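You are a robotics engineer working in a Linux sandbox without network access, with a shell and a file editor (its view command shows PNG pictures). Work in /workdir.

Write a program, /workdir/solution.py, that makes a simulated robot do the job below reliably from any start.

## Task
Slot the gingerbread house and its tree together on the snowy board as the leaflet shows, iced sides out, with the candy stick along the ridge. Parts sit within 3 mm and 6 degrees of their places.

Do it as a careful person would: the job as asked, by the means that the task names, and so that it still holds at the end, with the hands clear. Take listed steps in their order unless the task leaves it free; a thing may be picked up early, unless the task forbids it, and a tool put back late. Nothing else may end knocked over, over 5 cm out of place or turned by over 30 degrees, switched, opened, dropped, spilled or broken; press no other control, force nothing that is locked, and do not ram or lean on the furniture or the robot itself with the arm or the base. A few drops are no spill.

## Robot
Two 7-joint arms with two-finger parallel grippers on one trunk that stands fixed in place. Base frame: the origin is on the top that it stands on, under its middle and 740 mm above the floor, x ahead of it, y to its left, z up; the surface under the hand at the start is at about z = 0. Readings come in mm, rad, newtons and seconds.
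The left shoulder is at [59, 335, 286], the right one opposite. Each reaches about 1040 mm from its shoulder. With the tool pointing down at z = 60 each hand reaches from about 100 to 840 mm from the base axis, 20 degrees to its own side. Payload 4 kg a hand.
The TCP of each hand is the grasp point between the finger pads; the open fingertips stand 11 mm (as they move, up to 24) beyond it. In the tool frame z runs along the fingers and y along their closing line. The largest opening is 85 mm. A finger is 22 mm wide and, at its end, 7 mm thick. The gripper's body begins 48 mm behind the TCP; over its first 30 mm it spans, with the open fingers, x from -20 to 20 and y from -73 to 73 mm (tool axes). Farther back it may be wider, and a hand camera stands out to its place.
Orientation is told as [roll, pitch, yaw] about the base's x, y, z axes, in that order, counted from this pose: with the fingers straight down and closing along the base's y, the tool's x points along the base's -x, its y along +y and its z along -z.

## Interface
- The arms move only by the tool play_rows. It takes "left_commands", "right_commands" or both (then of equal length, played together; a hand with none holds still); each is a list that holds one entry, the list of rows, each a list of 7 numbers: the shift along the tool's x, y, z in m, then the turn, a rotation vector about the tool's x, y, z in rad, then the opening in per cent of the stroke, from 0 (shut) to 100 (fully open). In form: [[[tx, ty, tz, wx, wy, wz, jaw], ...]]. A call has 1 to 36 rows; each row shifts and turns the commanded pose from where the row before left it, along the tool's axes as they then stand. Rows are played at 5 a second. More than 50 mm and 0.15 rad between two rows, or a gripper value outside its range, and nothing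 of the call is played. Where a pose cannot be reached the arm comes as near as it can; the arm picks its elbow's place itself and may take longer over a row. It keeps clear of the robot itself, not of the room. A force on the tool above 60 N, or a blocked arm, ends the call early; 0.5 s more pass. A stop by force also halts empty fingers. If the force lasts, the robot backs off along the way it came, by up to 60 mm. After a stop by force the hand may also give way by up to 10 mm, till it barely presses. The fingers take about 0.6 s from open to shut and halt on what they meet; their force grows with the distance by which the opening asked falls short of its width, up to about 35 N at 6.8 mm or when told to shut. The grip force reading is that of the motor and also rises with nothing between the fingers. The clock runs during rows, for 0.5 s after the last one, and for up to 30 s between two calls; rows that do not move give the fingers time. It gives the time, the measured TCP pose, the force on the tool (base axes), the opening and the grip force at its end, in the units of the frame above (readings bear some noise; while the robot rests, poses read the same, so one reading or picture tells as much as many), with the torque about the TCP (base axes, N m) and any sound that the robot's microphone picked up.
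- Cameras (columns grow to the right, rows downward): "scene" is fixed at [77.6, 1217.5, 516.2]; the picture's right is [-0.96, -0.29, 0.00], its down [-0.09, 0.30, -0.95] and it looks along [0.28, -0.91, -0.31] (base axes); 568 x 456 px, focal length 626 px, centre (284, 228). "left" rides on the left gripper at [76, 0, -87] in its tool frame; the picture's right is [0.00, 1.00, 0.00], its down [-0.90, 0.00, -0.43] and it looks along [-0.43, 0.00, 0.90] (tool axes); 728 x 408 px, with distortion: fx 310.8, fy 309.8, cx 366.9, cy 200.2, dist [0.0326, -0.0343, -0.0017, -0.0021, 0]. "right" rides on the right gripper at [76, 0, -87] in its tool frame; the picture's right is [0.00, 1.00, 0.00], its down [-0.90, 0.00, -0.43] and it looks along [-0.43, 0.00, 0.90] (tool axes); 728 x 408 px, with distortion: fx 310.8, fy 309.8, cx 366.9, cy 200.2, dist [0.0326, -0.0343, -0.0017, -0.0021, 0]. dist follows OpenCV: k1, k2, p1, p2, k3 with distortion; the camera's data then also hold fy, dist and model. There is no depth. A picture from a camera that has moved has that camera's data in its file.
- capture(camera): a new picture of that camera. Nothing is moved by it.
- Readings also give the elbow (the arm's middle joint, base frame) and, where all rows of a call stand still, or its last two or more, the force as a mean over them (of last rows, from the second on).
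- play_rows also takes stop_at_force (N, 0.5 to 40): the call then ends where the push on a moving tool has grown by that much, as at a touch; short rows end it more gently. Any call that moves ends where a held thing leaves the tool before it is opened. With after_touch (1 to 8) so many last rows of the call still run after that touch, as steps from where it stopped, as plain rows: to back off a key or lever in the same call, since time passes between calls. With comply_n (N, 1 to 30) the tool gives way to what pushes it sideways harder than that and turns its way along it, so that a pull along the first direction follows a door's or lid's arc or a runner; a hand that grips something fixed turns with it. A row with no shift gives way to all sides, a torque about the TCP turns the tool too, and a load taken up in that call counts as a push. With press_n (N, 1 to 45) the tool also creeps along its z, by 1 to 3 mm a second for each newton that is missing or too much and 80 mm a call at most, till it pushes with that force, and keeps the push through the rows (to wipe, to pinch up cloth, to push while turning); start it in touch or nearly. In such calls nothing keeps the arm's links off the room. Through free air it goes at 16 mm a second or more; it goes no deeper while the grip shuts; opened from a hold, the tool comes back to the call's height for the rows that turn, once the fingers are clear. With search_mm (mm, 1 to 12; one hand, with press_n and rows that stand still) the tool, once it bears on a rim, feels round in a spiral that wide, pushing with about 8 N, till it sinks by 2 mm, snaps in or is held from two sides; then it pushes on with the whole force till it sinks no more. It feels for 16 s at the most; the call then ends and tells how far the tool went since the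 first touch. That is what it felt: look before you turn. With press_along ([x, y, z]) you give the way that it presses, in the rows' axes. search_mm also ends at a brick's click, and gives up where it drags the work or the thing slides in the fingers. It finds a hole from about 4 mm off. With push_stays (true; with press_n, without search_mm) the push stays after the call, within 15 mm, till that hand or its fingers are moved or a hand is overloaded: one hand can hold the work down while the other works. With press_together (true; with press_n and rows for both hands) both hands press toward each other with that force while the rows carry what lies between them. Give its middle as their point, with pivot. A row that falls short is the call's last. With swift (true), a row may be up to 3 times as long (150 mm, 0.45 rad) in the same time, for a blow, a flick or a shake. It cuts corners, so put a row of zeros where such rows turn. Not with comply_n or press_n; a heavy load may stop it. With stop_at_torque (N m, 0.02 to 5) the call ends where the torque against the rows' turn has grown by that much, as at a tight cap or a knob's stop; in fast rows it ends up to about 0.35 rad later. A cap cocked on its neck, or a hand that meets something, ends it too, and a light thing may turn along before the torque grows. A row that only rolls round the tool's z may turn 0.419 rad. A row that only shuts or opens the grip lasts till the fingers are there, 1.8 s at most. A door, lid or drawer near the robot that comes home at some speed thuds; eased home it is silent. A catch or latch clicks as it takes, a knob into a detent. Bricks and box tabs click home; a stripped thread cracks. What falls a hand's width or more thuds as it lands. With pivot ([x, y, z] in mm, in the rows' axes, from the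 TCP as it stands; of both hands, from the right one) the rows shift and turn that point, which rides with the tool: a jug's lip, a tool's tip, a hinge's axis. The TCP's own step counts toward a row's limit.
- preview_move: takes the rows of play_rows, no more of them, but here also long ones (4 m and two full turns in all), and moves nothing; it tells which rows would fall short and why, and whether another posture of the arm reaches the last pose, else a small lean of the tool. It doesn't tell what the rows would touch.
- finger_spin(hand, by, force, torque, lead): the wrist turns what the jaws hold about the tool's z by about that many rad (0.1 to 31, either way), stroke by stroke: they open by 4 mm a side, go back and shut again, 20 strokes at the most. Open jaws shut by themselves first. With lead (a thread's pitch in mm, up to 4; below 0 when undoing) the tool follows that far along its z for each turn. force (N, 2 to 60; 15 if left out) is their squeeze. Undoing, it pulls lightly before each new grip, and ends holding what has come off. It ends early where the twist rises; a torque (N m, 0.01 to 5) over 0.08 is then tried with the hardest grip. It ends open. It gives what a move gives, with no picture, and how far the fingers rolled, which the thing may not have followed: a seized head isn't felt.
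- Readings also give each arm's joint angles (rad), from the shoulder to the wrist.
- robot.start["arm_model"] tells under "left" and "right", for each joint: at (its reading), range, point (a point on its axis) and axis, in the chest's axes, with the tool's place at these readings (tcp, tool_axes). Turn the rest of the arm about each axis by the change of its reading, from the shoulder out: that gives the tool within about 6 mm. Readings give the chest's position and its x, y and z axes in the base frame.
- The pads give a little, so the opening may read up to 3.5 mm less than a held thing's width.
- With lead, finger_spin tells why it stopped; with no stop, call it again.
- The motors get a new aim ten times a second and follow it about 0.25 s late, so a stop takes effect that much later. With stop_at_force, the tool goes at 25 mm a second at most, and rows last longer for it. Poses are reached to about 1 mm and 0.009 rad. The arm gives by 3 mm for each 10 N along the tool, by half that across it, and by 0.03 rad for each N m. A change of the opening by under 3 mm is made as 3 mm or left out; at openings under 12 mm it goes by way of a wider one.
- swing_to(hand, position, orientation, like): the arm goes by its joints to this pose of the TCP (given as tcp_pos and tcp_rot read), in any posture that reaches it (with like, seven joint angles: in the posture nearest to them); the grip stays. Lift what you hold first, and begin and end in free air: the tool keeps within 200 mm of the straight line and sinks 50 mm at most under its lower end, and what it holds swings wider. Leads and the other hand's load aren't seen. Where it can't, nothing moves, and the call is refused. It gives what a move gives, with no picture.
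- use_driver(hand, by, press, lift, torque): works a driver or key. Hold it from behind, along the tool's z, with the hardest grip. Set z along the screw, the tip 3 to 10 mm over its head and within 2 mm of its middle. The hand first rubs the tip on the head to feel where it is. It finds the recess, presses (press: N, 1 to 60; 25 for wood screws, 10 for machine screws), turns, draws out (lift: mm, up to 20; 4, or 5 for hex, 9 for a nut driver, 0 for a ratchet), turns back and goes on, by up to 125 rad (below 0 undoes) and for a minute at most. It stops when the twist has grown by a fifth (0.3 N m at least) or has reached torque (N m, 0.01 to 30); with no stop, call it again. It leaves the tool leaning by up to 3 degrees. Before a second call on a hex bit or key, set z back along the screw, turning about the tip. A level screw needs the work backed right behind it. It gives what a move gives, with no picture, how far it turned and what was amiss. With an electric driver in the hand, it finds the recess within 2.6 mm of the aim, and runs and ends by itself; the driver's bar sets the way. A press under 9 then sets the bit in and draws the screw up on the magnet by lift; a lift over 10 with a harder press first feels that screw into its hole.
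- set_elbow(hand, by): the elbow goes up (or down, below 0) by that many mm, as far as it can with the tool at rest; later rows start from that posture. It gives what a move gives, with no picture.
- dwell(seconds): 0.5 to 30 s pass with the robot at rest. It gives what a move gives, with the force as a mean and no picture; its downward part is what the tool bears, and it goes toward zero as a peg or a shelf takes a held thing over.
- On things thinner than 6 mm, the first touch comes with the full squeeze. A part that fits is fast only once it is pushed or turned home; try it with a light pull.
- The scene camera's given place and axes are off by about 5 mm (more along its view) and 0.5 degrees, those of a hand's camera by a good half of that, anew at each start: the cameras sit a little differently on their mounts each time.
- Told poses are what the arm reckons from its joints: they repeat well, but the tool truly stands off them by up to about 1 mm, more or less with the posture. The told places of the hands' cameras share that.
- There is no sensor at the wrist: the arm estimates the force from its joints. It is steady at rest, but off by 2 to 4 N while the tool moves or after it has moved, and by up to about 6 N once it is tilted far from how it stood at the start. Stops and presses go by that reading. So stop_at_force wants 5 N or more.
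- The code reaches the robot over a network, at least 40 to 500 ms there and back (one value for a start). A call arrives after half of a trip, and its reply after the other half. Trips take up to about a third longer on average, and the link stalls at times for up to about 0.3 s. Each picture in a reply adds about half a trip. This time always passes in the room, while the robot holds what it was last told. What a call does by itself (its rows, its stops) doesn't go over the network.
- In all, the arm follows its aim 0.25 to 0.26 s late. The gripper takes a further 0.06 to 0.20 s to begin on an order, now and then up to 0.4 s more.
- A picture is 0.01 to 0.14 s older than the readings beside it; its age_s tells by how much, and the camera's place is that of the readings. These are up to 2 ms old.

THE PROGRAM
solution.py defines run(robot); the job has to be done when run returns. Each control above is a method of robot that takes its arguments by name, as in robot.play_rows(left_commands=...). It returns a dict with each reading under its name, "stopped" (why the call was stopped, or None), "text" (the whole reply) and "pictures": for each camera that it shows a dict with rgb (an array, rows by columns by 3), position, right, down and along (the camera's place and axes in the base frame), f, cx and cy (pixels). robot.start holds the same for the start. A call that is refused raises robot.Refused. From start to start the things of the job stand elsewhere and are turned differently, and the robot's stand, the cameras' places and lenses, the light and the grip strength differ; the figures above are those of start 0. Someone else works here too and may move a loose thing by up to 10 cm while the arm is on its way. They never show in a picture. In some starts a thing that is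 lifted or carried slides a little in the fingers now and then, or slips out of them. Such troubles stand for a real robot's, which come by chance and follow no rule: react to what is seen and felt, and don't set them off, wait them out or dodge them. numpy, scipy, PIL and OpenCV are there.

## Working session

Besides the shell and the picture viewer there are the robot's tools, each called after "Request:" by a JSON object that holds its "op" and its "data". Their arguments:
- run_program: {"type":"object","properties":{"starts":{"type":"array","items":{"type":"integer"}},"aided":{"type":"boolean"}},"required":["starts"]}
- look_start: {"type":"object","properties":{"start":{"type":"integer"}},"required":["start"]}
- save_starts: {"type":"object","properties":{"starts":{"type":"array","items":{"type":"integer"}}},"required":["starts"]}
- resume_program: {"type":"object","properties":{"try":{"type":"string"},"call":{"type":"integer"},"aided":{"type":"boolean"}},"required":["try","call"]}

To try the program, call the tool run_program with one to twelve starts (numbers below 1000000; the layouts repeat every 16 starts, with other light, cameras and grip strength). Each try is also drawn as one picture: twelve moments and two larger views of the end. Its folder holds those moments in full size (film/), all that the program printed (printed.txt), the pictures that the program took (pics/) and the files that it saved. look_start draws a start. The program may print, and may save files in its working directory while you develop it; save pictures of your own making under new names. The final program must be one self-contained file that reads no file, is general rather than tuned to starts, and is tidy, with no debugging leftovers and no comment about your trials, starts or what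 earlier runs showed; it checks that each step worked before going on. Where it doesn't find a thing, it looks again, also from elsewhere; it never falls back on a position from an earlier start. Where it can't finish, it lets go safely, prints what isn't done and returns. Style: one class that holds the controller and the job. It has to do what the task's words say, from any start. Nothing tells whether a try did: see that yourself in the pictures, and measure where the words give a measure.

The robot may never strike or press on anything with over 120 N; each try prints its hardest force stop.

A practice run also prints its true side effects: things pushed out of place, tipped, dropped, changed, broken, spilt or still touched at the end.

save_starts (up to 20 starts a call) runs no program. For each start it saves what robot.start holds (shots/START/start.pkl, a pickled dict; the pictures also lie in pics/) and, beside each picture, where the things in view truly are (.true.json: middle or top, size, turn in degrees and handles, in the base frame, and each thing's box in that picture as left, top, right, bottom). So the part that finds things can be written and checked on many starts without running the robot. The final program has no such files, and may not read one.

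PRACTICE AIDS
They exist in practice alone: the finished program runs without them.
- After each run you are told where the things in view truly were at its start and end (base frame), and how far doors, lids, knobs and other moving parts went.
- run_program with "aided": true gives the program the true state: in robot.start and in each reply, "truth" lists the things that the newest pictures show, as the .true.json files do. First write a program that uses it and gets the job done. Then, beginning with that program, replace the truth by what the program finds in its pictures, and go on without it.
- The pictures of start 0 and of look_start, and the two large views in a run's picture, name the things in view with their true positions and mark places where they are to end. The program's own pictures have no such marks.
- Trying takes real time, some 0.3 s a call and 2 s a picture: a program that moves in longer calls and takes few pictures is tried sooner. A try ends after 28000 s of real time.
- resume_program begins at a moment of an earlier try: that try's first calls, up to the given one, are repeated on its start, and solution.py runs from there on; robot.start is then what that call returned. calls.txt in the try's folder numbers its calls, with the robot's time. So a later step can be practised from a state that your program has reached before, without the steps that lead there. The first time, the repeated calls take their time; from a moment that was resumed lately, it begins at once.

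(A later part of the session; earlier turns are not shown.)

Request:
{"op": "run_program", "data": {"starts": [1,3,5,6], "aided": true}}

```text
start 1: the program ran to its end; ended at 190 s after 123 calls; force stops 0; side effects: gh gable1 broken; picture: runs/006_start1/film.png
truly, at the start (base frame, mm): snowy cake board middle [455.0, -9.0, 11.0], turned 27.0 degrees; gingerbread side wall middle [665.0, -127.0, 38.0], turned 136.0 degrees; gingerbread gable middle [558.0, -239.0, 62.0], turned 136.0 degrees; gingerbread roof middle [733.0, -247.0, 18.0], turned 136.0 degrees; short biscuit tree middle [613.0, -181.0, 40.0], turned 136.0 degrees; gingerbread side wall middle [336.0, 209.0, 38.0], turned 135.0 degrees; gingerbread gable middle [226.0, 99.0, 62.0], turned 135.0 degrees; gingerbread roof middle [214.0, 274.0, 18.0], turned 135.0 degrees; tall biscuit tree middle [283.0, 156.0, 51.0], turned 135.0 degrees; candy stick middle [127.0, 191.0, 25.0], turned -136.0 degrees; gingerbread leaflet middle [221.0, -191.0, 133.0], turned 138.0 degrees; first gingerbread board middle [653.0, -226.0, 10.0], turned 136.0 degrees; second gingerbread board middle [237.0, 194.0, 12.0], turned 135.0 degrees
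truly, at the end (base frame, mm): snowy cake board middle [455.0, -9.0, 11.0], turned 27.0 degrees; gingerbread side wall middle [463.0, -5.0, 44.0], turned 117.0 degrees; gingerbread gable middle [441.0, -62.0, 68.0], turned 27.0 degrees; gingerbread roof middle [517.0, -24.0, 57.0], turned -154.0 degrees; short biscuit tree middle [551.0, -5.0, 46.0], turned 117.0 degrees; gingerbread side wall middle [384.0, -45.0, 44.0], turned -64.0 degrees; gingerbread gable middle [260.0, 88.0, 64.0], turned 135.0 degrees; gingerbread roof middle [332.0, -85.0, 49.0], turned -108.0 degrees; tall biscuit tree middle [620.0, 32.0, 22.0], turned 28.0 degrees; candy stick middle [417.0, -16.0, 19.0], turned -119.0 degrees; first gingerbread board middle [653.0, -226.0, 10.0], turned 136.0 degrees; gingerbread leaflet middle [221.0, -191.0, 133.0], turned 138.0 degrees; second gingerbread board middle [236.0, 194.0, 12.0], turned 135.0 degrees
6. ] yaw -181 tilt 53
    near: short biscuit tree in tool [-0.5 -0.3 29.8] in board [ 86.9 -40.9  64. ] yaw 90 tilt 0
168.2 in right [551.6, -4.9, 76.0] q[0.46, 0.9, -0.24, 1.25, 0.22, 1.02, 1.31] f[0.1, -0.1, 1.0] o6.8 stopped in row 7 (right hand): the force on the tool changed by as much as was asked; the commanded pose now lies on the row's line, as far along as the tool got []
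    left 6.2
170.5 out right [551.6, -5.2, 151.2] q[0.46, 0.81, -0.26, 1.17, 0.2, 1.19, 1.32] f[-0.1, 0.8, -1.4] o30.0  []
      on board gingerbread side wall [ 8.9 -0.1 44. ] 90 0
      on board gingerbread gable [-36.5 -40.9  68. ] 0 1
      on board gingerbread roof [ 49.3 -42.   56. ] -181 53
      on board short biscuit tree [ 87.4 -40.   46. ] 90 0
      on board gingerbread side wall [-79.6   0.2  44. ] -91 1
      on board candy stick [-37.  11.  19.] -146 90
      board [455.  -9.   0.] 27
PLAN tall tree ('right', 0, np.float64(4.3), [0.0, 0.0, 90.5, 0.0, -0.0, 3.14]) 0.06
173.1 high right [281.2, 154.4, 170.5] q[0.93, 0.68, -0.37, 1.39, 0.26, 1.13, 1.02] f[1.8, 0.6, -0.3] o30.0  []
174.4 low right [282.2, 154.8, 132.7] q[0.93, 0.73, -0.36, 1.43, 0.27, 1.03, 1.01] f[2.5, -0.2, -0.8] o30.0  []
177.2 down right [282.1, 154.5, 99.0] q[0.95, 0.77, -0.32, 1.47, 0.27, 0.95, 1.01] f[2.0, -0.7, 0.8] o30.0  []
178.6 shut right [281.6, 154.6, 98.8] q[0.96, 0.76, -0.32, 1.48, 0.27, 0.95, 1.0] f[2.4, 0.2, 0.2] o6.8  []
    near: tall biscuit tree in tool [ 0.1  0.5 47.8] in board [-79.7 224.7  51. ] yaw 108 tilt 1
183.4 carried right [551.7, -5.6, 182.8] q[0.28, 0.85, -0.66, 1.11, 0.49, 1.32, 2.73] f[0.8, 1.4, 0.4] o6.8  []
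    near: tall biscuit tree in tool [ 0.5  0.5 53.8] in board [ 87.4 -40.  129. ] yaw -180 tilt 1
187.0 in right [552.1, -4.9, 152.1] q[0.28, 0.88, -0.65, 1.17, 0.51, 1.24, 2.71] f[2.4, 0.6, 0.8] o6.8 stopped in row 12 (right hand): the force on the tool changed by as much as was asked; the commanded pose now lies on the row's line, as far along as the tool got []
    left 47.3
189.1 out right [551.4, -4.9, 227.6] q[0.3, 0.82, -0.67, 1.03, 0.48, 1.43, 2.75] f[3.2, 1.3, -0.7] o30.0  []
      on board gingerbread side wall [ 8.9 -0.1 44. ] 90 0
      on board gingerbread gable [-36.5 -40.9  68. ] 0 0
      on board gingerbread roof [ 48.4 -41.5  57. ] -181 54
      on board short biscuit tree [ 87.4 -40.   46. ] 90 0
      on board gingerbread side wall [-79.6   0.2  44. ] -91 0
      on board candy stick [-37.  11.  19.] -146 90
      board [455.  -9.   0.] 27

start 3: the program ran to its end; ended at 186 s after 122 calls; force stops 0; side effects: gh roof0 broken; gh roof1 broken; picture: runs/006_start3/film.png
truly, at the start (base frame, mm): snowy cake board middle [486.0, 28.0, 11.0], turned -62.0 degrees; gingerbread side wall middle [371.0, -173.0, 38.0], turned 45.0 degrees; gingerbread gable middle [262.0, -64.0, 62.0], turned 45.0 degrees; gingerbread roof middle [151.0, -153.0, 18.0], turned -131.0 degrees; short biscuit tree middle [318.0, -120.0, 40.0], turned 45.0 degrees; gingerbread side wall middle [704.0, 159.0, 38.0], turned 45.0 degrees; gingerbread gable middle [594.0, 269.0, 62.0], turned 45.0 degrees; gingerbread roof middle [778.0, 308.0, 18.0], turned 73.0 degrees; tall biscuit tree middle [651.0, 212.0, 51.0], turned 45.0 degrees; candy stick middle [686.0, 368.0, 25.0], turned 135.0 degrees; first gingerbread board middle [272.0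, -159.0, 10.0], turned 45.0 degrees; gingerbread leaflet middle [275.0, 235.0, 133.0], turned 37.0 degrees
truly, at the end (base frame, mm): snowy cake board middle [486.0, 28.0, 11.0], turned -62.0 degrees; gingerbread side wall middle [491.0, 19.0, 44.0], turned 28.0 degrees; gingerbread gable middle [433.0, 41.0, 68.0], turned -62.0 degrees; gingerbread roof middle [497.0, -22.0, 56.0], turned -61.0 degrees; short biscuit tree middle [499.0, -83.0, 41.0], turned 28.0 degrees; gingerbread side wall middle [449.0, 98.0, 44.0], turned -152.0 degrees; gingerbread gable middle [505.0, 79.0, 68.0], turned 118.0 degrees; gingerbread roof middle [410.0, 148.0, 32.0], turned 85.0 degrees; tall biscuit tree middle [504.0, -90.0, 64.0], turned 118.0 degrees; candy stick middle [483.0, 34.0, 104.0], turned -63.0 degrees; first gingerbread board middle [272.0, -159.0, 10.0], turned 45.0 degrees; gingerbread leaflet middle [275.0, 235.0, 133.0], turned 37.0 degrees; second gingerbread board middle [689.0, 258.0, 12.0], turned 45.0 degrees
52
    near: short biscuit tree in tool [-0.4 -1.3 24.3] in board [ 87.1 -40.7  69. ] yaw 90 tilt 0
165.0 in left [491.1, -69.1, 69.0] q[0.75, 0.89, 0.01, 1.27, -0.01, 0.99, -1.22] f[-2.5, 0.5, 5.2] o5.3  []
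    left -0.7
167.5 out left [490.5, -68.6, 141.8] q[0.75, 0.8, 0.02, 1.2, -0.01, 1.15, -1.22] f[0.0, 0.8, -0.4] o30.0  []
      on board gingerbread side wall [10.3  0.2 44. ] 90 0
      on board gingerbread gable [-35.5 -41.2  68. ] 0 2
      on board gingerbread roof [ 50.7 -13.3  56. ] 1 52
      on board short biscuit tree [ 88.  -41.1  46. ] 90 0
      on board gingerbread side wall [-79.2   0.2  44. ] -90 4
      on board gingerbread gable [-36.1  40.7  68. ] 180 0
      on board candy stick [ -5.8  -0.3 104. ] 184 90
      board [486.  28.   0.] -62
PLAN tall tree ('left', 0, np.float64(4.4), [0.0, 0.0, 90.5, 0.0, -0.0, 3.14]) 0.06
170.1 high left [650.9, 211.8, 169.7] q[0.24, 0.81, 0.1, 1.08, -0.08, 1.26, -0.92] f[0.4, -0.4, 0.1] o30.0  []
171.3 low left [650.0, 212.1, 131.1] q[0.24, 0.84, 0.1, 1.14, -0.08, 1.16, -0.93] f[0.1, -1.2, -0.1] o30.0  []
173.6 down left [650.6, 211.8, 97.7] q[0.24, 0.88, 0.1, 1.18, -0.08, 1.09, -0.92] f[1.4, -1.0, 1.1] o30.0  []
174.6 shut left [650.7, 211.8, 98.1] q[0.24, 0.88, 0.1, 1.18, -0.08, 1.09, -0.92] f[1.4, -1.0, 1.4] o6.0  []
    near: tall biscuit tree in tool [ 0.4  0.2 47.1] in board [-85.  232.1  51. ] yaw 107 tilt 0
178.5 carried left [492.0, -69.3, 180.5] q[0.93, 0.78, 0.4, 1.14, -0.3, 1.28, -2.61] f[0.0, -1.5, 0.7] o5.5  []
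    near: tall biscuit tree in tool [ 0.3  0.4 46.5] in board [ 88.5 -40.2 134. ] yaw 180 tilt 0
183.4 in left [494.3, -72.2, 124.2] q[0.93, 0.83, 0.39, 1.23, -0.32, 1.13, -2.58] f[-0.6, -1.6, 0.5] o5.5 stopped in row 20 (left hand): the force on the tool changed by as much as was asked; the commanded pose now lies on the row's line, as far along as the tool got []
    left 20.1
185.4 out left [494.1, -71.8, 199.3] q[0.93, 0.76, 0.41, 1.12, -0.3, 1.31, -2.61] f[-0.1, 0.2, -0.1] o30.0  []
      on board gingerbread side wall [10.3  0.2 44. ] 90 0
      on board gingerbread gable [-36.4 -40.7  68. ] 0 2
      on board gingerbread roof [ 49.3 -13.8  56. ] 1 53
      on board short biscuit tree [104.1 -40.6  41. ] 90 36
      on board gingerbread side wall [-79.2   0.2  44. ] -90 4
      on board gingerbread gable [-36.1  40.7  68. ] 180 0
      on board tall biscuit tree [112.6 -39.5  64. ] 180 24
      on board candy stick [ -6.7   0.2 104. ] -1 90
      board [486.  28.   0.] -62

start 5: the program ran to its end; ended at 185 s after 121 calls; force stops 0; side effects: none; picture: runs/006_start5/film.png
truly, at the start (base frame, mm): snowy cake board middle [464.0, -13.0, 11.0], turned -9.0 degrees; gingerbread side wall middle [485.0, -260.0, 38.0], turned 90.0 degrees; gingerbread gable middle [330.0, -260.0, 62.0], turned 90.0 degrees; gingerbread roof middle [495.0, -404.0, 18.0], turned 164.0 degrees; short biscuit tree middle [410.0, -260.0, 40.0], turned 90.0 degrees; gingerbread side wall middle [485.0, 210.0, 38.0], turned 90.0 degrees; gingerbread gable middle [330.0, 210.0, 62.0], turned 90.0 degrees; gingerbread roof middle [445.0, 342.0, 18.0], turned 90.0 degrees; tall biscuit tree middle [410.0, 210.0, 51.0], turned 90.0 degrees; candy stick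 middle [325.0, 345.0, 25.0], turned 179.0 degrees; first gingerbread board middle [405.0, -320.0, 10.0], turned 90.0 degrees; second gingerbread board middle [405.0, 270.0, 12.0], turned 90.0 degrees; gingerbread leaflet middle [170.0, -9.0, 133.0], turned 90.0 degrees
truly, at the end (base frame, mm): snowy cake board middle [464.0, -13.0, 11.0], turned -9.0 degrees; gingerbread side wall middle [473.0, -15.0, 44.0], turned 81.0 degrees; gingerbread gable middle [422.0, -47.0, 68.0], turned -9.0 degrees; gingerbread roof middle [323.0, 37.0, 19.0], turned 169.0 degrees; short biscuit tree middle [552.0, -68.0, 45.0], turned 81.0 degrees; gingerbread side wall middle [385.0, 0.0, 44.0], turned -100.0 degrees; gingerbread gable middle [435.0, 33.0, 68.0], turned 171.0 degrees; gingerbread roof middle [517.0, -5.0, 56.0], turned -11.0 degrees; tall biscuit tree middle [560.0, -70.0, 66.0], turned 171.0 degrees; candy stick middle [400.0, -2.0, 104.0], turned -10.0 degrees; first gingerbread board middle [405.0, -320.0, 10.0], turned 90.0 degrees; gingerbread leaflet middle [170.0, -9.0, 133.0], turned 90.0 degrees; second gingerbread board middle [405.0, 270.0, 12.0], turned 90.0 degrees
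 near: short biscuit tree in tool [-0.2  0.  23.3] in board [ 88.3 -39.7  70. ] yaw 90 tilt 0
164.2 in right [545.3, -66.1, 68.9] q[0.62, 0.82, 0.22, 1.44, -0.2, 0.91, -2.08] f[-1.4, -2.3, 7.6] o6.8  []
    left -0.4
166.7 out right [544.4, -66.0, 141.7] q[0.63, 0.72, 0.24, 1.37, -0.18, 1.08, -2.09] f[-0.1, -0.4, 0.2] o29.9  []
      on board gingerbread side wall [ 9.2 -0.6 44. ] 90 0
      on board gingerbread gable [-36.2 -40.2  68. ] 0 0
      on board short biscuit tree [ 88.3 -39.7  46. ] 90 0
      on board gingerbread side wall [-80.1   0.5  44. ] -91 0
      on board gingerbread gable [-35.8  40.9  68. ] 180 0
      on board gingerbread roof [51.9 17.3 56. ] -1 51
      on board candy stick [-64.9   0.9 104. ] -1 90
      board [464. -13.   0.] -9
PLAN tall tree ('right', 0, np.float64(4.5), [0.0, 0.0, 90.5, 0.0, -0.0, 0.0]) 0.06
169.3 high right [409.6, 209.9, 169.0] q[1.08, 0.93, 0.22, 0.84, -0.18, 1.39, -2.48] f[0.2, 0.4, -0.6] o29.9  []
170.6 low right [410.1, 209.5, 131.5] q[1.08, 0.95, 0.22, 0.91, -0.18, 1.3, -2.47] f[0.7, 0.4, 0.9] o29.9  []
172.8 down right [410.4, 210.3, 98.0] q[1.08, 0.99, 0.21, 0.95, -0.19, 1.22, -2.47] f[-0.4, -1.3, 0.2] o29.9  []
174.1 shut right [410.5, 210.2, 98.3] q[1.08, 0.98, 0.21, 0.95, -0.19, 1.22, -2.46] f[-0.8, -1.2, 0.4] o6.5  []
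    near: tall biscuit tree in tool [ 0.2  0.5 47.3] in board [-88.2 211.8  51. ] yaw 99 tilt 1
178.2 carried right [544.5, -65.9, 182.0] q[0.44, 0.68, -0.11, 1.3, 0.07, 1.17, -0.7] f[-0.1, 1.3, -0.3] o6.5  []
    near: tall biscuit tree in tool [-0.4  0.3 47. ] in board [ 87.3 -39.8 135. ] yaw 180 tilt 0
182.8 in right [545.5, -66.2, 128.9] q[0.44, 0.74, -0.1, 1.37, 0.08, 1.03, -0.71] f[0.6, 1.0, 1.0] o6.5 stopped in row 19 (right hand): the force on the tool changed by as much as was asked; the commanded pose now lies on the row's line, as far along as the tool got []
    left 24.6
184.9 out right [544.5, -65.5, 204.2] q[0.44, 0.65, -0.1, 1.26, 0.07, 1.22, -0.7] f[-0.5, -0.4, -1.7] o29.9  []
      on board gingerbread side wall [ 9.2 -0.6 44. ] 90 0
      on board gingerbread gable [-36.2 -40.2  68. ] 0 0
      on board short biscuit tree [ 95.5 -40.6  45. ] 90 15
      on board gingerbread side wall [-80.1   0.5  44. ] -91 0
      on board gingerbread gable [-35.8  40.9  68. ] 180 0
      on board gingerbread roof [51.1 16.2 56. ] -2 53
      on board tall biscuit tree [103.7 -41.3  66. ] 180 20
      on board candy stick [-64.9   0.9 104. ] -1 90
      board [464. -13.   0.] -9

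start 6: the program ran to its end; ended at 233 s after 123 calls; force stops 0; side effects: none; picture: runs/006_start6/film.png
truly, at the start (base frame, mm): snowy cake board middle [473.0, 10.0, 11.0], turned 131.0 degrees; gingerbread side wall middle [668.0, -129.0, 38.0], turned 135.0 degrees; gingerbread gable middle [559.0, -239.0, 62.0], turned 135.0 degrees; gingerbread roof middle [778.0, -214.0, 18.0], turned -48.0 degrees; short biscuit tree middle [616.0, -182.0, 40.0], turned 135.0 degrees; gingerbread side wall middle [336.0, 209.0, 38.0], turned 135.0 degrees; gingerbread gable middle [226.0, 99.0, 62.0], turned 135.0 degrees; gingerbread roof middle [201.0, 276.0, 18.0], turned -121.0 degrees; tall biscuit tree middle [283.0, 156.0, 51.0], turned 135.0 degrees; candy stick middle [127.0, 191.0, 25.0], turned -135.0 degrees; gingerbread leaflet middle [262.0, -223.0, 133.0], turned 137.0 degrees; first gingerbread board middle [655.0, -228.0, 10.0], turned 135.0 degrees; second gingerbread board middle [237.0, 194.0, 12.0], turned 135.0 degrees
truly, at the end (base frame, mm): snowy cake board middle [474.0, 9.0, 11.0], turned 131.0 degrees; gingerbread side wall middle [468.0, 17.0, 44.0], turned -139.0 degrees; gingerbread gable middle [529.0, 9.0, 68.0], turned 131.0 degrees; gingerbread roof middle [572.0, -80.0, 43.0], turned -47.0 degrees; short biscuit tree middle [440.0, 110.0, 45.0], turned -139.0 degrees; gingerbread side wall middle [527.0, -52.0, 44.0], turned 41.0 degrees; gingerbread gable middle [467.0, -44.0, 68.0], turned -49.0 degrees; gingerbread roof middle [437.0, 45.0, 56.0], turned 130.0 degrees; tall biscuit tree middle [434.0, 116.0, 64.0], turned 131.0 degrees; candy stick middle [516.0, -16.0, 51.0], turned 31.0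 degrees; second gingerbread board middle [236.0, 194.0, 12.0], turned 135.0 degrees; gingerbread leaflet middle [262.0, -223.0, 133.0], turned 137.0 degrees; first gingerbread board middle [655.0, -228.0, 10.0], turned 135.0 degrees
r: gingerbread roof in tool [-43.8  36.2  37.6] in board [52.2  3.7 56. ] yaw 0 tilt 51
207.2 in right [446.4, 101.4, 69.0] q[0.8, 0.87, -0.08, 1.31, 0.07, 0.96, -0.17] f[-1.8, -1.9, 5.9] o6.4  []
    left -0.5
210.1 out right [445.7, 101.4, 141.7] q[0.79, 0.78, -0.08, 1.24, 0.06, 1.12, -0.16] f[1.0, 0.3, 0.4] o30.0  []
      on board gingerbread side wall [10.  -0.7 44. ] -270 0
      on board gingerbread gable [-35.4 -40.8  68. ] 0 0
      on board short biscuit tree [ 88.6 -39.9  46. ] -270 0
      on board gingerbread side wall [-80.8   0.   44. ] -90 2
      on board gingerbread gable [-34.7  39.4  68. ] -180 0
      on board gingerbread roof [52.2  3.7 56. ] 0 51
      on board candy stick [-46.4 -15.3  52. ] -100 129
      board [474.   9.   0.] 131
PLAN tall tree ('right', 0, np.float64(4.0), [0.0, 0.0, 90.5, 0.0, -0.0, 0.0]) 0.08
213.9 high right [282.5, 154.3, 170.2] q[1.31, 0.65, 0.29, 1.41, -0.19, 1.11, -1.78] f[1.4, -0.1, -1.6] o30.0  []
215.7 low right [282.9, 154.4, 131.9] q[1.3, 0.7, 0.28, 1.46, -0.21, 1.02, -1.76] f[-0.5, 1.0, -0.8] o30.0  []
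218.6 down right [281.7, 155.3, 98.0] q[1.3, 0.74, 0.27, 1.49, -0.22, 0.94, -1.75] f[0.1, 0.8, -0.9] o30.0  []
220.1 shut right [281.9, 155.1, 98.2] q[1.3, 0.74, 0.27, 1.49, -0.22, 0.94, -1.75] f[0.2, 0.9, -0.7] o6.4  []
    near: tall biscuit tree in tool [ 0.   0.1 47.2] in board [236.2  49.1  51. ] yaw 4 tilt 0
223.9 carried right [447.1, 102.0, 181.5] q[0.98, 0.75, 0.3, 1.18, -0.22, 1.25, -1.55] f[-0.6, -0.9, -0.2] o6.4  []
    near: tall biscuit tree in tool [ 0.  -0.1 46.5] in board [ 87.9 -40.6 135. ] yaw 0 tilt 0
229.1 in right [446.1, 102.7, 128.8] q[0.98, 0.8, 0.28, 1.26, -0.23, 1.11, -1.53] f[0.1, 0.9, -1.0] o6.4 stopped in row 18 (right hand): the force on the tool changed by as much as was asked; the commanded pose now lies on the row's line, as far along as the tool got []
    left 24.6
231.8 out right [446.3, 101.3, 203.5] q[0.99, 0.73, 0.3, 1.14, -0.2, 1.3, -1.56] f[-0.6, 0.9, -0.5] o30.0  []
      on board gingerbread side wall [10.  -0.7 44. ] -270 0
      on board gingerbread gable [-36.1 -41.5  68. ] 0 0
      on board short biscuit tree [ 98.5 -40.6  45. ] -270 21
      on board gingerbread side wall [-80.8   0.   44. ] -90 3
      on board gingerbread gable [-35.4  40.1  68. ] -180 0
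      on board gingerbread roof [51.4  4.3 56. ] -1 51
      on board tall biscuit tree [107. -40.  64.] 0 21
      on board candy stick [-46.4 -15.3  51. ] -100 128
      board [474.   9.   0.] 131
```

```bash
cd /workdir; cut -c1-260 runs/006_start5/printed.txt | grep -v "^PLAN" | awk 'NR>6' | sed 's/q\[[^]]*\]//' | head -130
```

```text
10.3 high right [484.4, -259.9, 169.9]  f[0.0, 1.4, 0.5] o29.9  []
11.6 low right [484.6, -259.5, 105.5]  f[-0.9, 1.3, 1.3] o29.9  []
14.5 down right [485.0, -259.9, 59.0]  f[-1.2, 0.9, 1.5] o29.9  []
15.8 shut right [485.0, -260.0, 58.9]  f[-1.0, 0.8, 1.8] o6.0  []
    near: gingerbread side wall in tool [ 0.   0.  20.9] in board [  59.4 -240.7   38. ] yaw 99 tilt 0
19.2 carried right [473.2, -15.4, 89.5]  f[-1.1, 0.1, -1.7] o6.0  []
    near: gingerbread side wall in tool [ 0.3 -0.3 21.5] in board [ 9.2 -0.6 68. ] yaw 90 tilt 0
22.2 in right [473.9, -14.7, 64.6]  f[-0.9, -0.8, 3.2] o6.0 stopped in row 9 (right hand): the force on the tool changed by as much as was asked; the commanded pose now lies on the row's line, as far along as the too
    left -0.3
25.0 out right [472.9, -14.2, 138.7]  f[0.5, 0.8, -0.3] o29.9  []
      on board gingerbread side wall [10.2 -0.4 44. ] 90 0
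      board [464. -13.   0.] -9
27.4 high right [483.9, 210.5, 170.5]  f[-0.6, 1.5, 0.1] o29.9  []
28.8 low right [484.4, 209.7, 106.2]  f[-1.9, 1.3, 0.7] o29.9  []
31.9 down right [484.4, 209.9, 59.2]  f[0.2, -0.1, 0.3] o29.9  []
33.2 shut right [484.3, 210.4, 59.0]  f[1.2, 0.4, 0.6] o5.6  []
    near: gingerbread side wall in tool [-0.4 -0.3 21. ] in board [-15.1 223.4  38. ] yaw 99 tilt 0
39.5 carried right [383.7, -0.7, 88.8]  f[0.3, 0.5, 0.2] o5.6  []
    near: gingerbread side wall in tool [ 0.4  0.7 21.8] in board [-81.9  -0.8  67. ] yaw -90 tilt 0
42.5 in right [384.2, -1.1, 64.4]  f[-2.6, 1.0, 2.5] o5.6 stopped in row 9 (right hand): the force on the tool changed by as much as was asked; the commanded pose now lies on the row's line, as far along as the tool 
    left -0.6
44.6 out right [383.2, -0.8, 140.2]  f[-1.2, 0.6, -0.4] o29.9  []
      on board gingerbread side wall [10.2 -0.4 44. ] 90 0
      on board gingerbread side wall [-80.9  -0.7  44. ] -90 0
      board [464. -13.   0.] -9
47.4 high right [331.4, 209.6, 171.4]  f[-0.3, 0.7, 0.0] o29.9  []
49.2 low right [329.9, 209.9, 155.7]  f[0.1, -0.5, 0.0] o29.9  []
52.5 down right [330.3, 210.3, 101.9]  f[-2.1, -0.3, 1.4] o29.9  []
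53.6 shut right [330.2, 210.3, 102.2]  f[-2.1, -0.6, 1.7] o6.0  []
    near: gingerbread gable in tool [ 0.4  0.3 40.2] in board [-167.2  199.3   62. ] yaw 99 tilt 0
57.1 carried right [434.6, 32.5, 182.5]  f[-1.2, 2.5, -0.1] o6.0  []
    near: gingerbread gable in tool [ 0.6  0.5 39.5] in board [-35.7  39.9 143. ] yaw 180 tilt 0
62.4 in right [434.9, 32.7, 107.6]  f[-2.4, 1.7, 4.7] o6.0  []
    left -0.6
64.9 out right [434.5, 32.1, 180.4]  f[-1.3, 0.6, -0.8] o29.9  []
      on board gingerbread side wall [ 9.2 -0.6 44. ] 90 0
      on board gingerbread side wall [-81.    0.3  44. ] -90 0
      on board gingerbread gable [-35.8  40.9  68. ] 180 0
      board [464. -13.   0.] -9
68.3 high right [329.4, -260.0, 170.2]  f[-0.4, 0.5, -0.3] o29.9  []
69.4 low right [328.7, -259.3, 155.0]  f[0.6, 0.4, 1.1] o29.9  []
72.7 down right [329.7, -259.7, 101.9]  f[-0.3, -0.2, 1.7] o29.9  []
74.0 shut right [329.8, -259.8, 102.1]  f[-0.3, -0.6, 2.3] o6.5  []
    near: gingerbread gable in tool [-0.1  0.1 40.1] in board [ -93.7 -264.9   62. ] yaw 99 tilt 0
77.7 carried right [422.1, -46.9, 181.8]  f[0.1, 0.6, -1.4] o6.5  []
    near: gingerbread gable in tool [-0.1 -0.1 38.8] in board [-36.2 -40.2 143. ] yaw 0 tilt 0
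83.1 in right [422.4, -46.5, 107.5]  f[0.0, 1.3, 2.0] o6.5 stopped in row 22 (right hand): the force on the tool changed by as much as was asked; the commanded pose now lies on the row's line, as far along as the tool
    left -0.6
85.0 out right [421.9, -47.0, 183.0]  f[-0.6, 0.8, -0.1] o29.9  []
      on board gingerbread side wall [ 9.2 -0.6 44. ] 90 0
      on board gingerbread gable [-36.2 -40.2  68. ] 0 0
      on board gingerbread side wall [-81.    0.3  44. ] -90 0
      on board gingerbread gable [-35.8  40.9  68. ] 180 0
      board [464. -13.   0.] -9
88.4 high right [495.3, -403.5, 169.7]  f[-0.2, 1.8, -2.0] o46.1  []
90.7 low right [494.6, -404.8, 84.3]  f[0.0, 1.0, 0.4] o46.1  []
93.4 down right [494.3, -404.1, 40.2]  f[0.3, 0.5, 1.3] o46.1  []
94.7 shut right [494.5, -404.4, 40.3]  f[-0.5, 1.1, 0.3] o20.4  []
    near: gingerbread roof in tool [ 0.4 -0.6 22.3] in board [  91.8 -381.3   18. ] yaw 173 tilt 0
98.9 carried right [333.5, 6.8, 163.0]  f[0.1, 0.6, -0.3] o20.4  []
    near: gingerbread roof in tool [ 0.8 -0.6 21.6] in board [-117.4   -0.4  147. ] yaw 180 tilt 40
    near: gingerbread roof in tool [ 1.2 -0.1 22. ] in board [-93.1  -0.6 119. ] yaw 180 tilt 40
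102.5 in right [365.1, 3.1, 126.9]  f[-2.2, 1.1, 0.4] o20.4 stopped in row 6 (right hand): the force on the tool changed by as much as was asked; the commanded pose now lies on the row's line, as far along as the too
    left 12.0
104.9 out right [333.1, 6.6, 190.3]  f[-1.4, -0.4, -1.7] o46.1  []
      on board gingerbread side wall [ 9.2 -0.6 44. ] 90 0
      on board gingerbread gable [-35.2 -40.   68. ] 0 0
      on board gingerbread side wall [-80.1   0.5  44. ] -91 0
      on board gingerbread gable [-34.9  41.1  68. ] 180 0
      board [464. -13.   0.] -9
108.4 high right [444.0, 288.9, 169.2]  f[0.4, -1.5, 1.7] o46.1  []
110.1 low right [444.2, 320.5, 84.4]  f[-0.9, 0.8, 0.4] o46.1  []
113.0 down right [443.8, 335.8, 42.6]  f[0.4, 0.1, 1.9] o46.1  []
114.2 shut right [443.9, 336.2, 42.6]  f[0.7, 0.2, 2.6] o20.1  []
    near: gingerbread roof in tool [ 3.  -0.1 25.1] in board [-75.3 347.5  18. ] yaw 99 tilt 0
122.2 carried right [520.6, -21.1, 168.9]  f[-0.1, -0.1, -1.0] o20.1  []
    near: gingerbread roof in tool [ 2.3  0.4 25.2] in board [ 46.4   1.3 146. ] yaw 0 tilt 40
    near: gingerbread roof in tool [ 2.6  0.8 23.9] in board [ 23.2   0.6 119. ] yaw 0 tilt 40
125.6 in right [489.8, -16.8, 131.5]  f[0.3, 0.7, 1.1] o20.1 stopped in row 6 (right hand): the force on the tool changed by as much as was asked; the commanded pose now lies on the row's line, as far along as the too
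    left 11.9
127.8 out right [506.6, -19.0, 204.0]  f[0.9, 2.2, -1.2] o46.1  []
      on board gingerbread side wall [ 9.2 -0.6 44. ] 90 0
      on board gingerbread gable [-36.2 -40.2  68. ] 0 1
      on board gingerbread side wall [-80.1   0.5  44. ] -91 0
      on board gingerbread gable [-35.8  40.9  68. ] 180 0
      on board gingerbread roof [51.9 17.3 56. ] -1 51
      board [464. -13.   0.] -9
130.9 high right [325.3, 292.2, 171.1]  f[1.2, 0.1, 1.1] o28.1  []
132.6 low right [324.8, 323.4, 85.2]  f[-0.6, -0.7, 1.7] o28.1  []
135.4 down right [324.4, 338.7, 45.6]  f[2.4, 0.1, 1.8] o28.1  []
137.4 shut right [324.3, 338.2, 46.6]  f[2.8, -0.3, 2.9] o10.0  []
    near: candy stick in tool [-0.9 -0.2 22.6] in board [-194.3  331.7   25. ] yaw 9 tilt 90
143.8 carried right [429.3, -0.8, 183.6]  f[-0.6, 2.4, -0.3] o10.0  []
    near: candy stick in tool [-1.4  0.5 22.5] in board [-36.5   0.3 162. ] yaw -152 tilt 90
    near: candy stick in tool [-0.4  0.8 22.9] in board [-36.3  -0.7 144. ] yaw -158 tilt 90
148.0 in right [429.4, -0.4, 148.6]  f[-0.8, 0.7, 4.0] o9.5  []
    left -0.9
150.1 out right [431.7, 16.6, 218.6]  f[-0.1, 0.0, -1.4] o28.1  []
      on board gingerbread side wall [ 9.2 -0.6 44. ] 90 0
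      on board gingerbread gable [-36.2 -40.2  68. ] 0 0
      on board gingerbread side wall [-80.1   0.5  44. ] -91 0
      on board gingerbread gable [-35.8  40.9  68. ] 180 0
      on board gingerbread roof [51.9 17.3 56. ] -1 51
      on board candy stick [-64.9   0.9 104. ] -1 90
      board [464. -13.   0.] -9
152.3 high right [409.7, -261.0, 170.0]  f[0.7, 0.4, 0.7] o30.8  []
153.6 low right [409.9, -260.1, 109.7]  f[0.9, -0.1, 1.8] o30.8  []
156.5 down right [409.9, -259.6, 63.1]  f[-1.0, 1.0, 2.1] o30.8  []
157.8 shut right [409.9, -259.5, 63.3]  f[-0.9, 1.2, 2.2] o6.8  []
    near: short biscuit tree in tool [ 0.5 -0.1 23.3] in board [ -14.7 -252.4   40. ] yaw 99 tilt 0
161.1 carried right [544.9, -66.2, 93.3]  f[-0.9, 0.8, 1.2] o6.8  []
    near: short biscuit tree in tool [-0.2  0.  23.3] in board [ 88.3 -39.7  70. ] yaw 90 tilt 0
164.2 in right [545.3, -66.1, 68.9]  f[-1.4, -2.3, 7.6] o6.8  []
    left -0.4
166.7 out right [544.4, -66.0, 141.7]  f[-0.1, -0.4, 0.2] o29.9  []
      on board gingerbread side wall [ 9.2 -0.6 44. ] 90 0
      on board gingerbread gable [-36.2 -40.2  68. ] 0 0
      on board short biscuit tree [ 88.3 -39.7  46. ] 90 0
      on board gingerbread side wall [-80.1   0.5  44. ] -91 0
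      on board gingerbread gable [-35.8  40.9  68. ] 180 0
      on board gingerbread roof [51.9 17.3 56. ] -1 51
      on board candy stick [-64.9   0.9 104. ] -1 90
      board [464. -13.   0.] -9
169.3 high right [409.6, 209.9, 169.0]  f[0.2, 0.4, -0.6] o29.9  []
170.6 low right [410.1, 209.5, 131.5]  f[0.7, 0.4, 0.9] o29.9  []
172.8 down right [410.4, 210.3, 98.0]  f[-0.4, -1.3, 0.2] o29.9  []
174.1 shut right [410.5, 210.2, 98.3]  f[-0.8, -1.2, 0.4] o6.5  []
    near: tall biscuit tree in tool [ 0.2  0.5 47.3] in board [-88.2 211.8  51. ] yaw 99 tilt 1
178.2 carried right [544.5, -65.9, 182.0]  f[-0.1, 1.3, -0.3] o6.5  []
    near: tall biscuit tree in tool [-0.4  0.3 47. ] in board [ 87.3 -39.8 135. ] yaw 180 tilt 0
```

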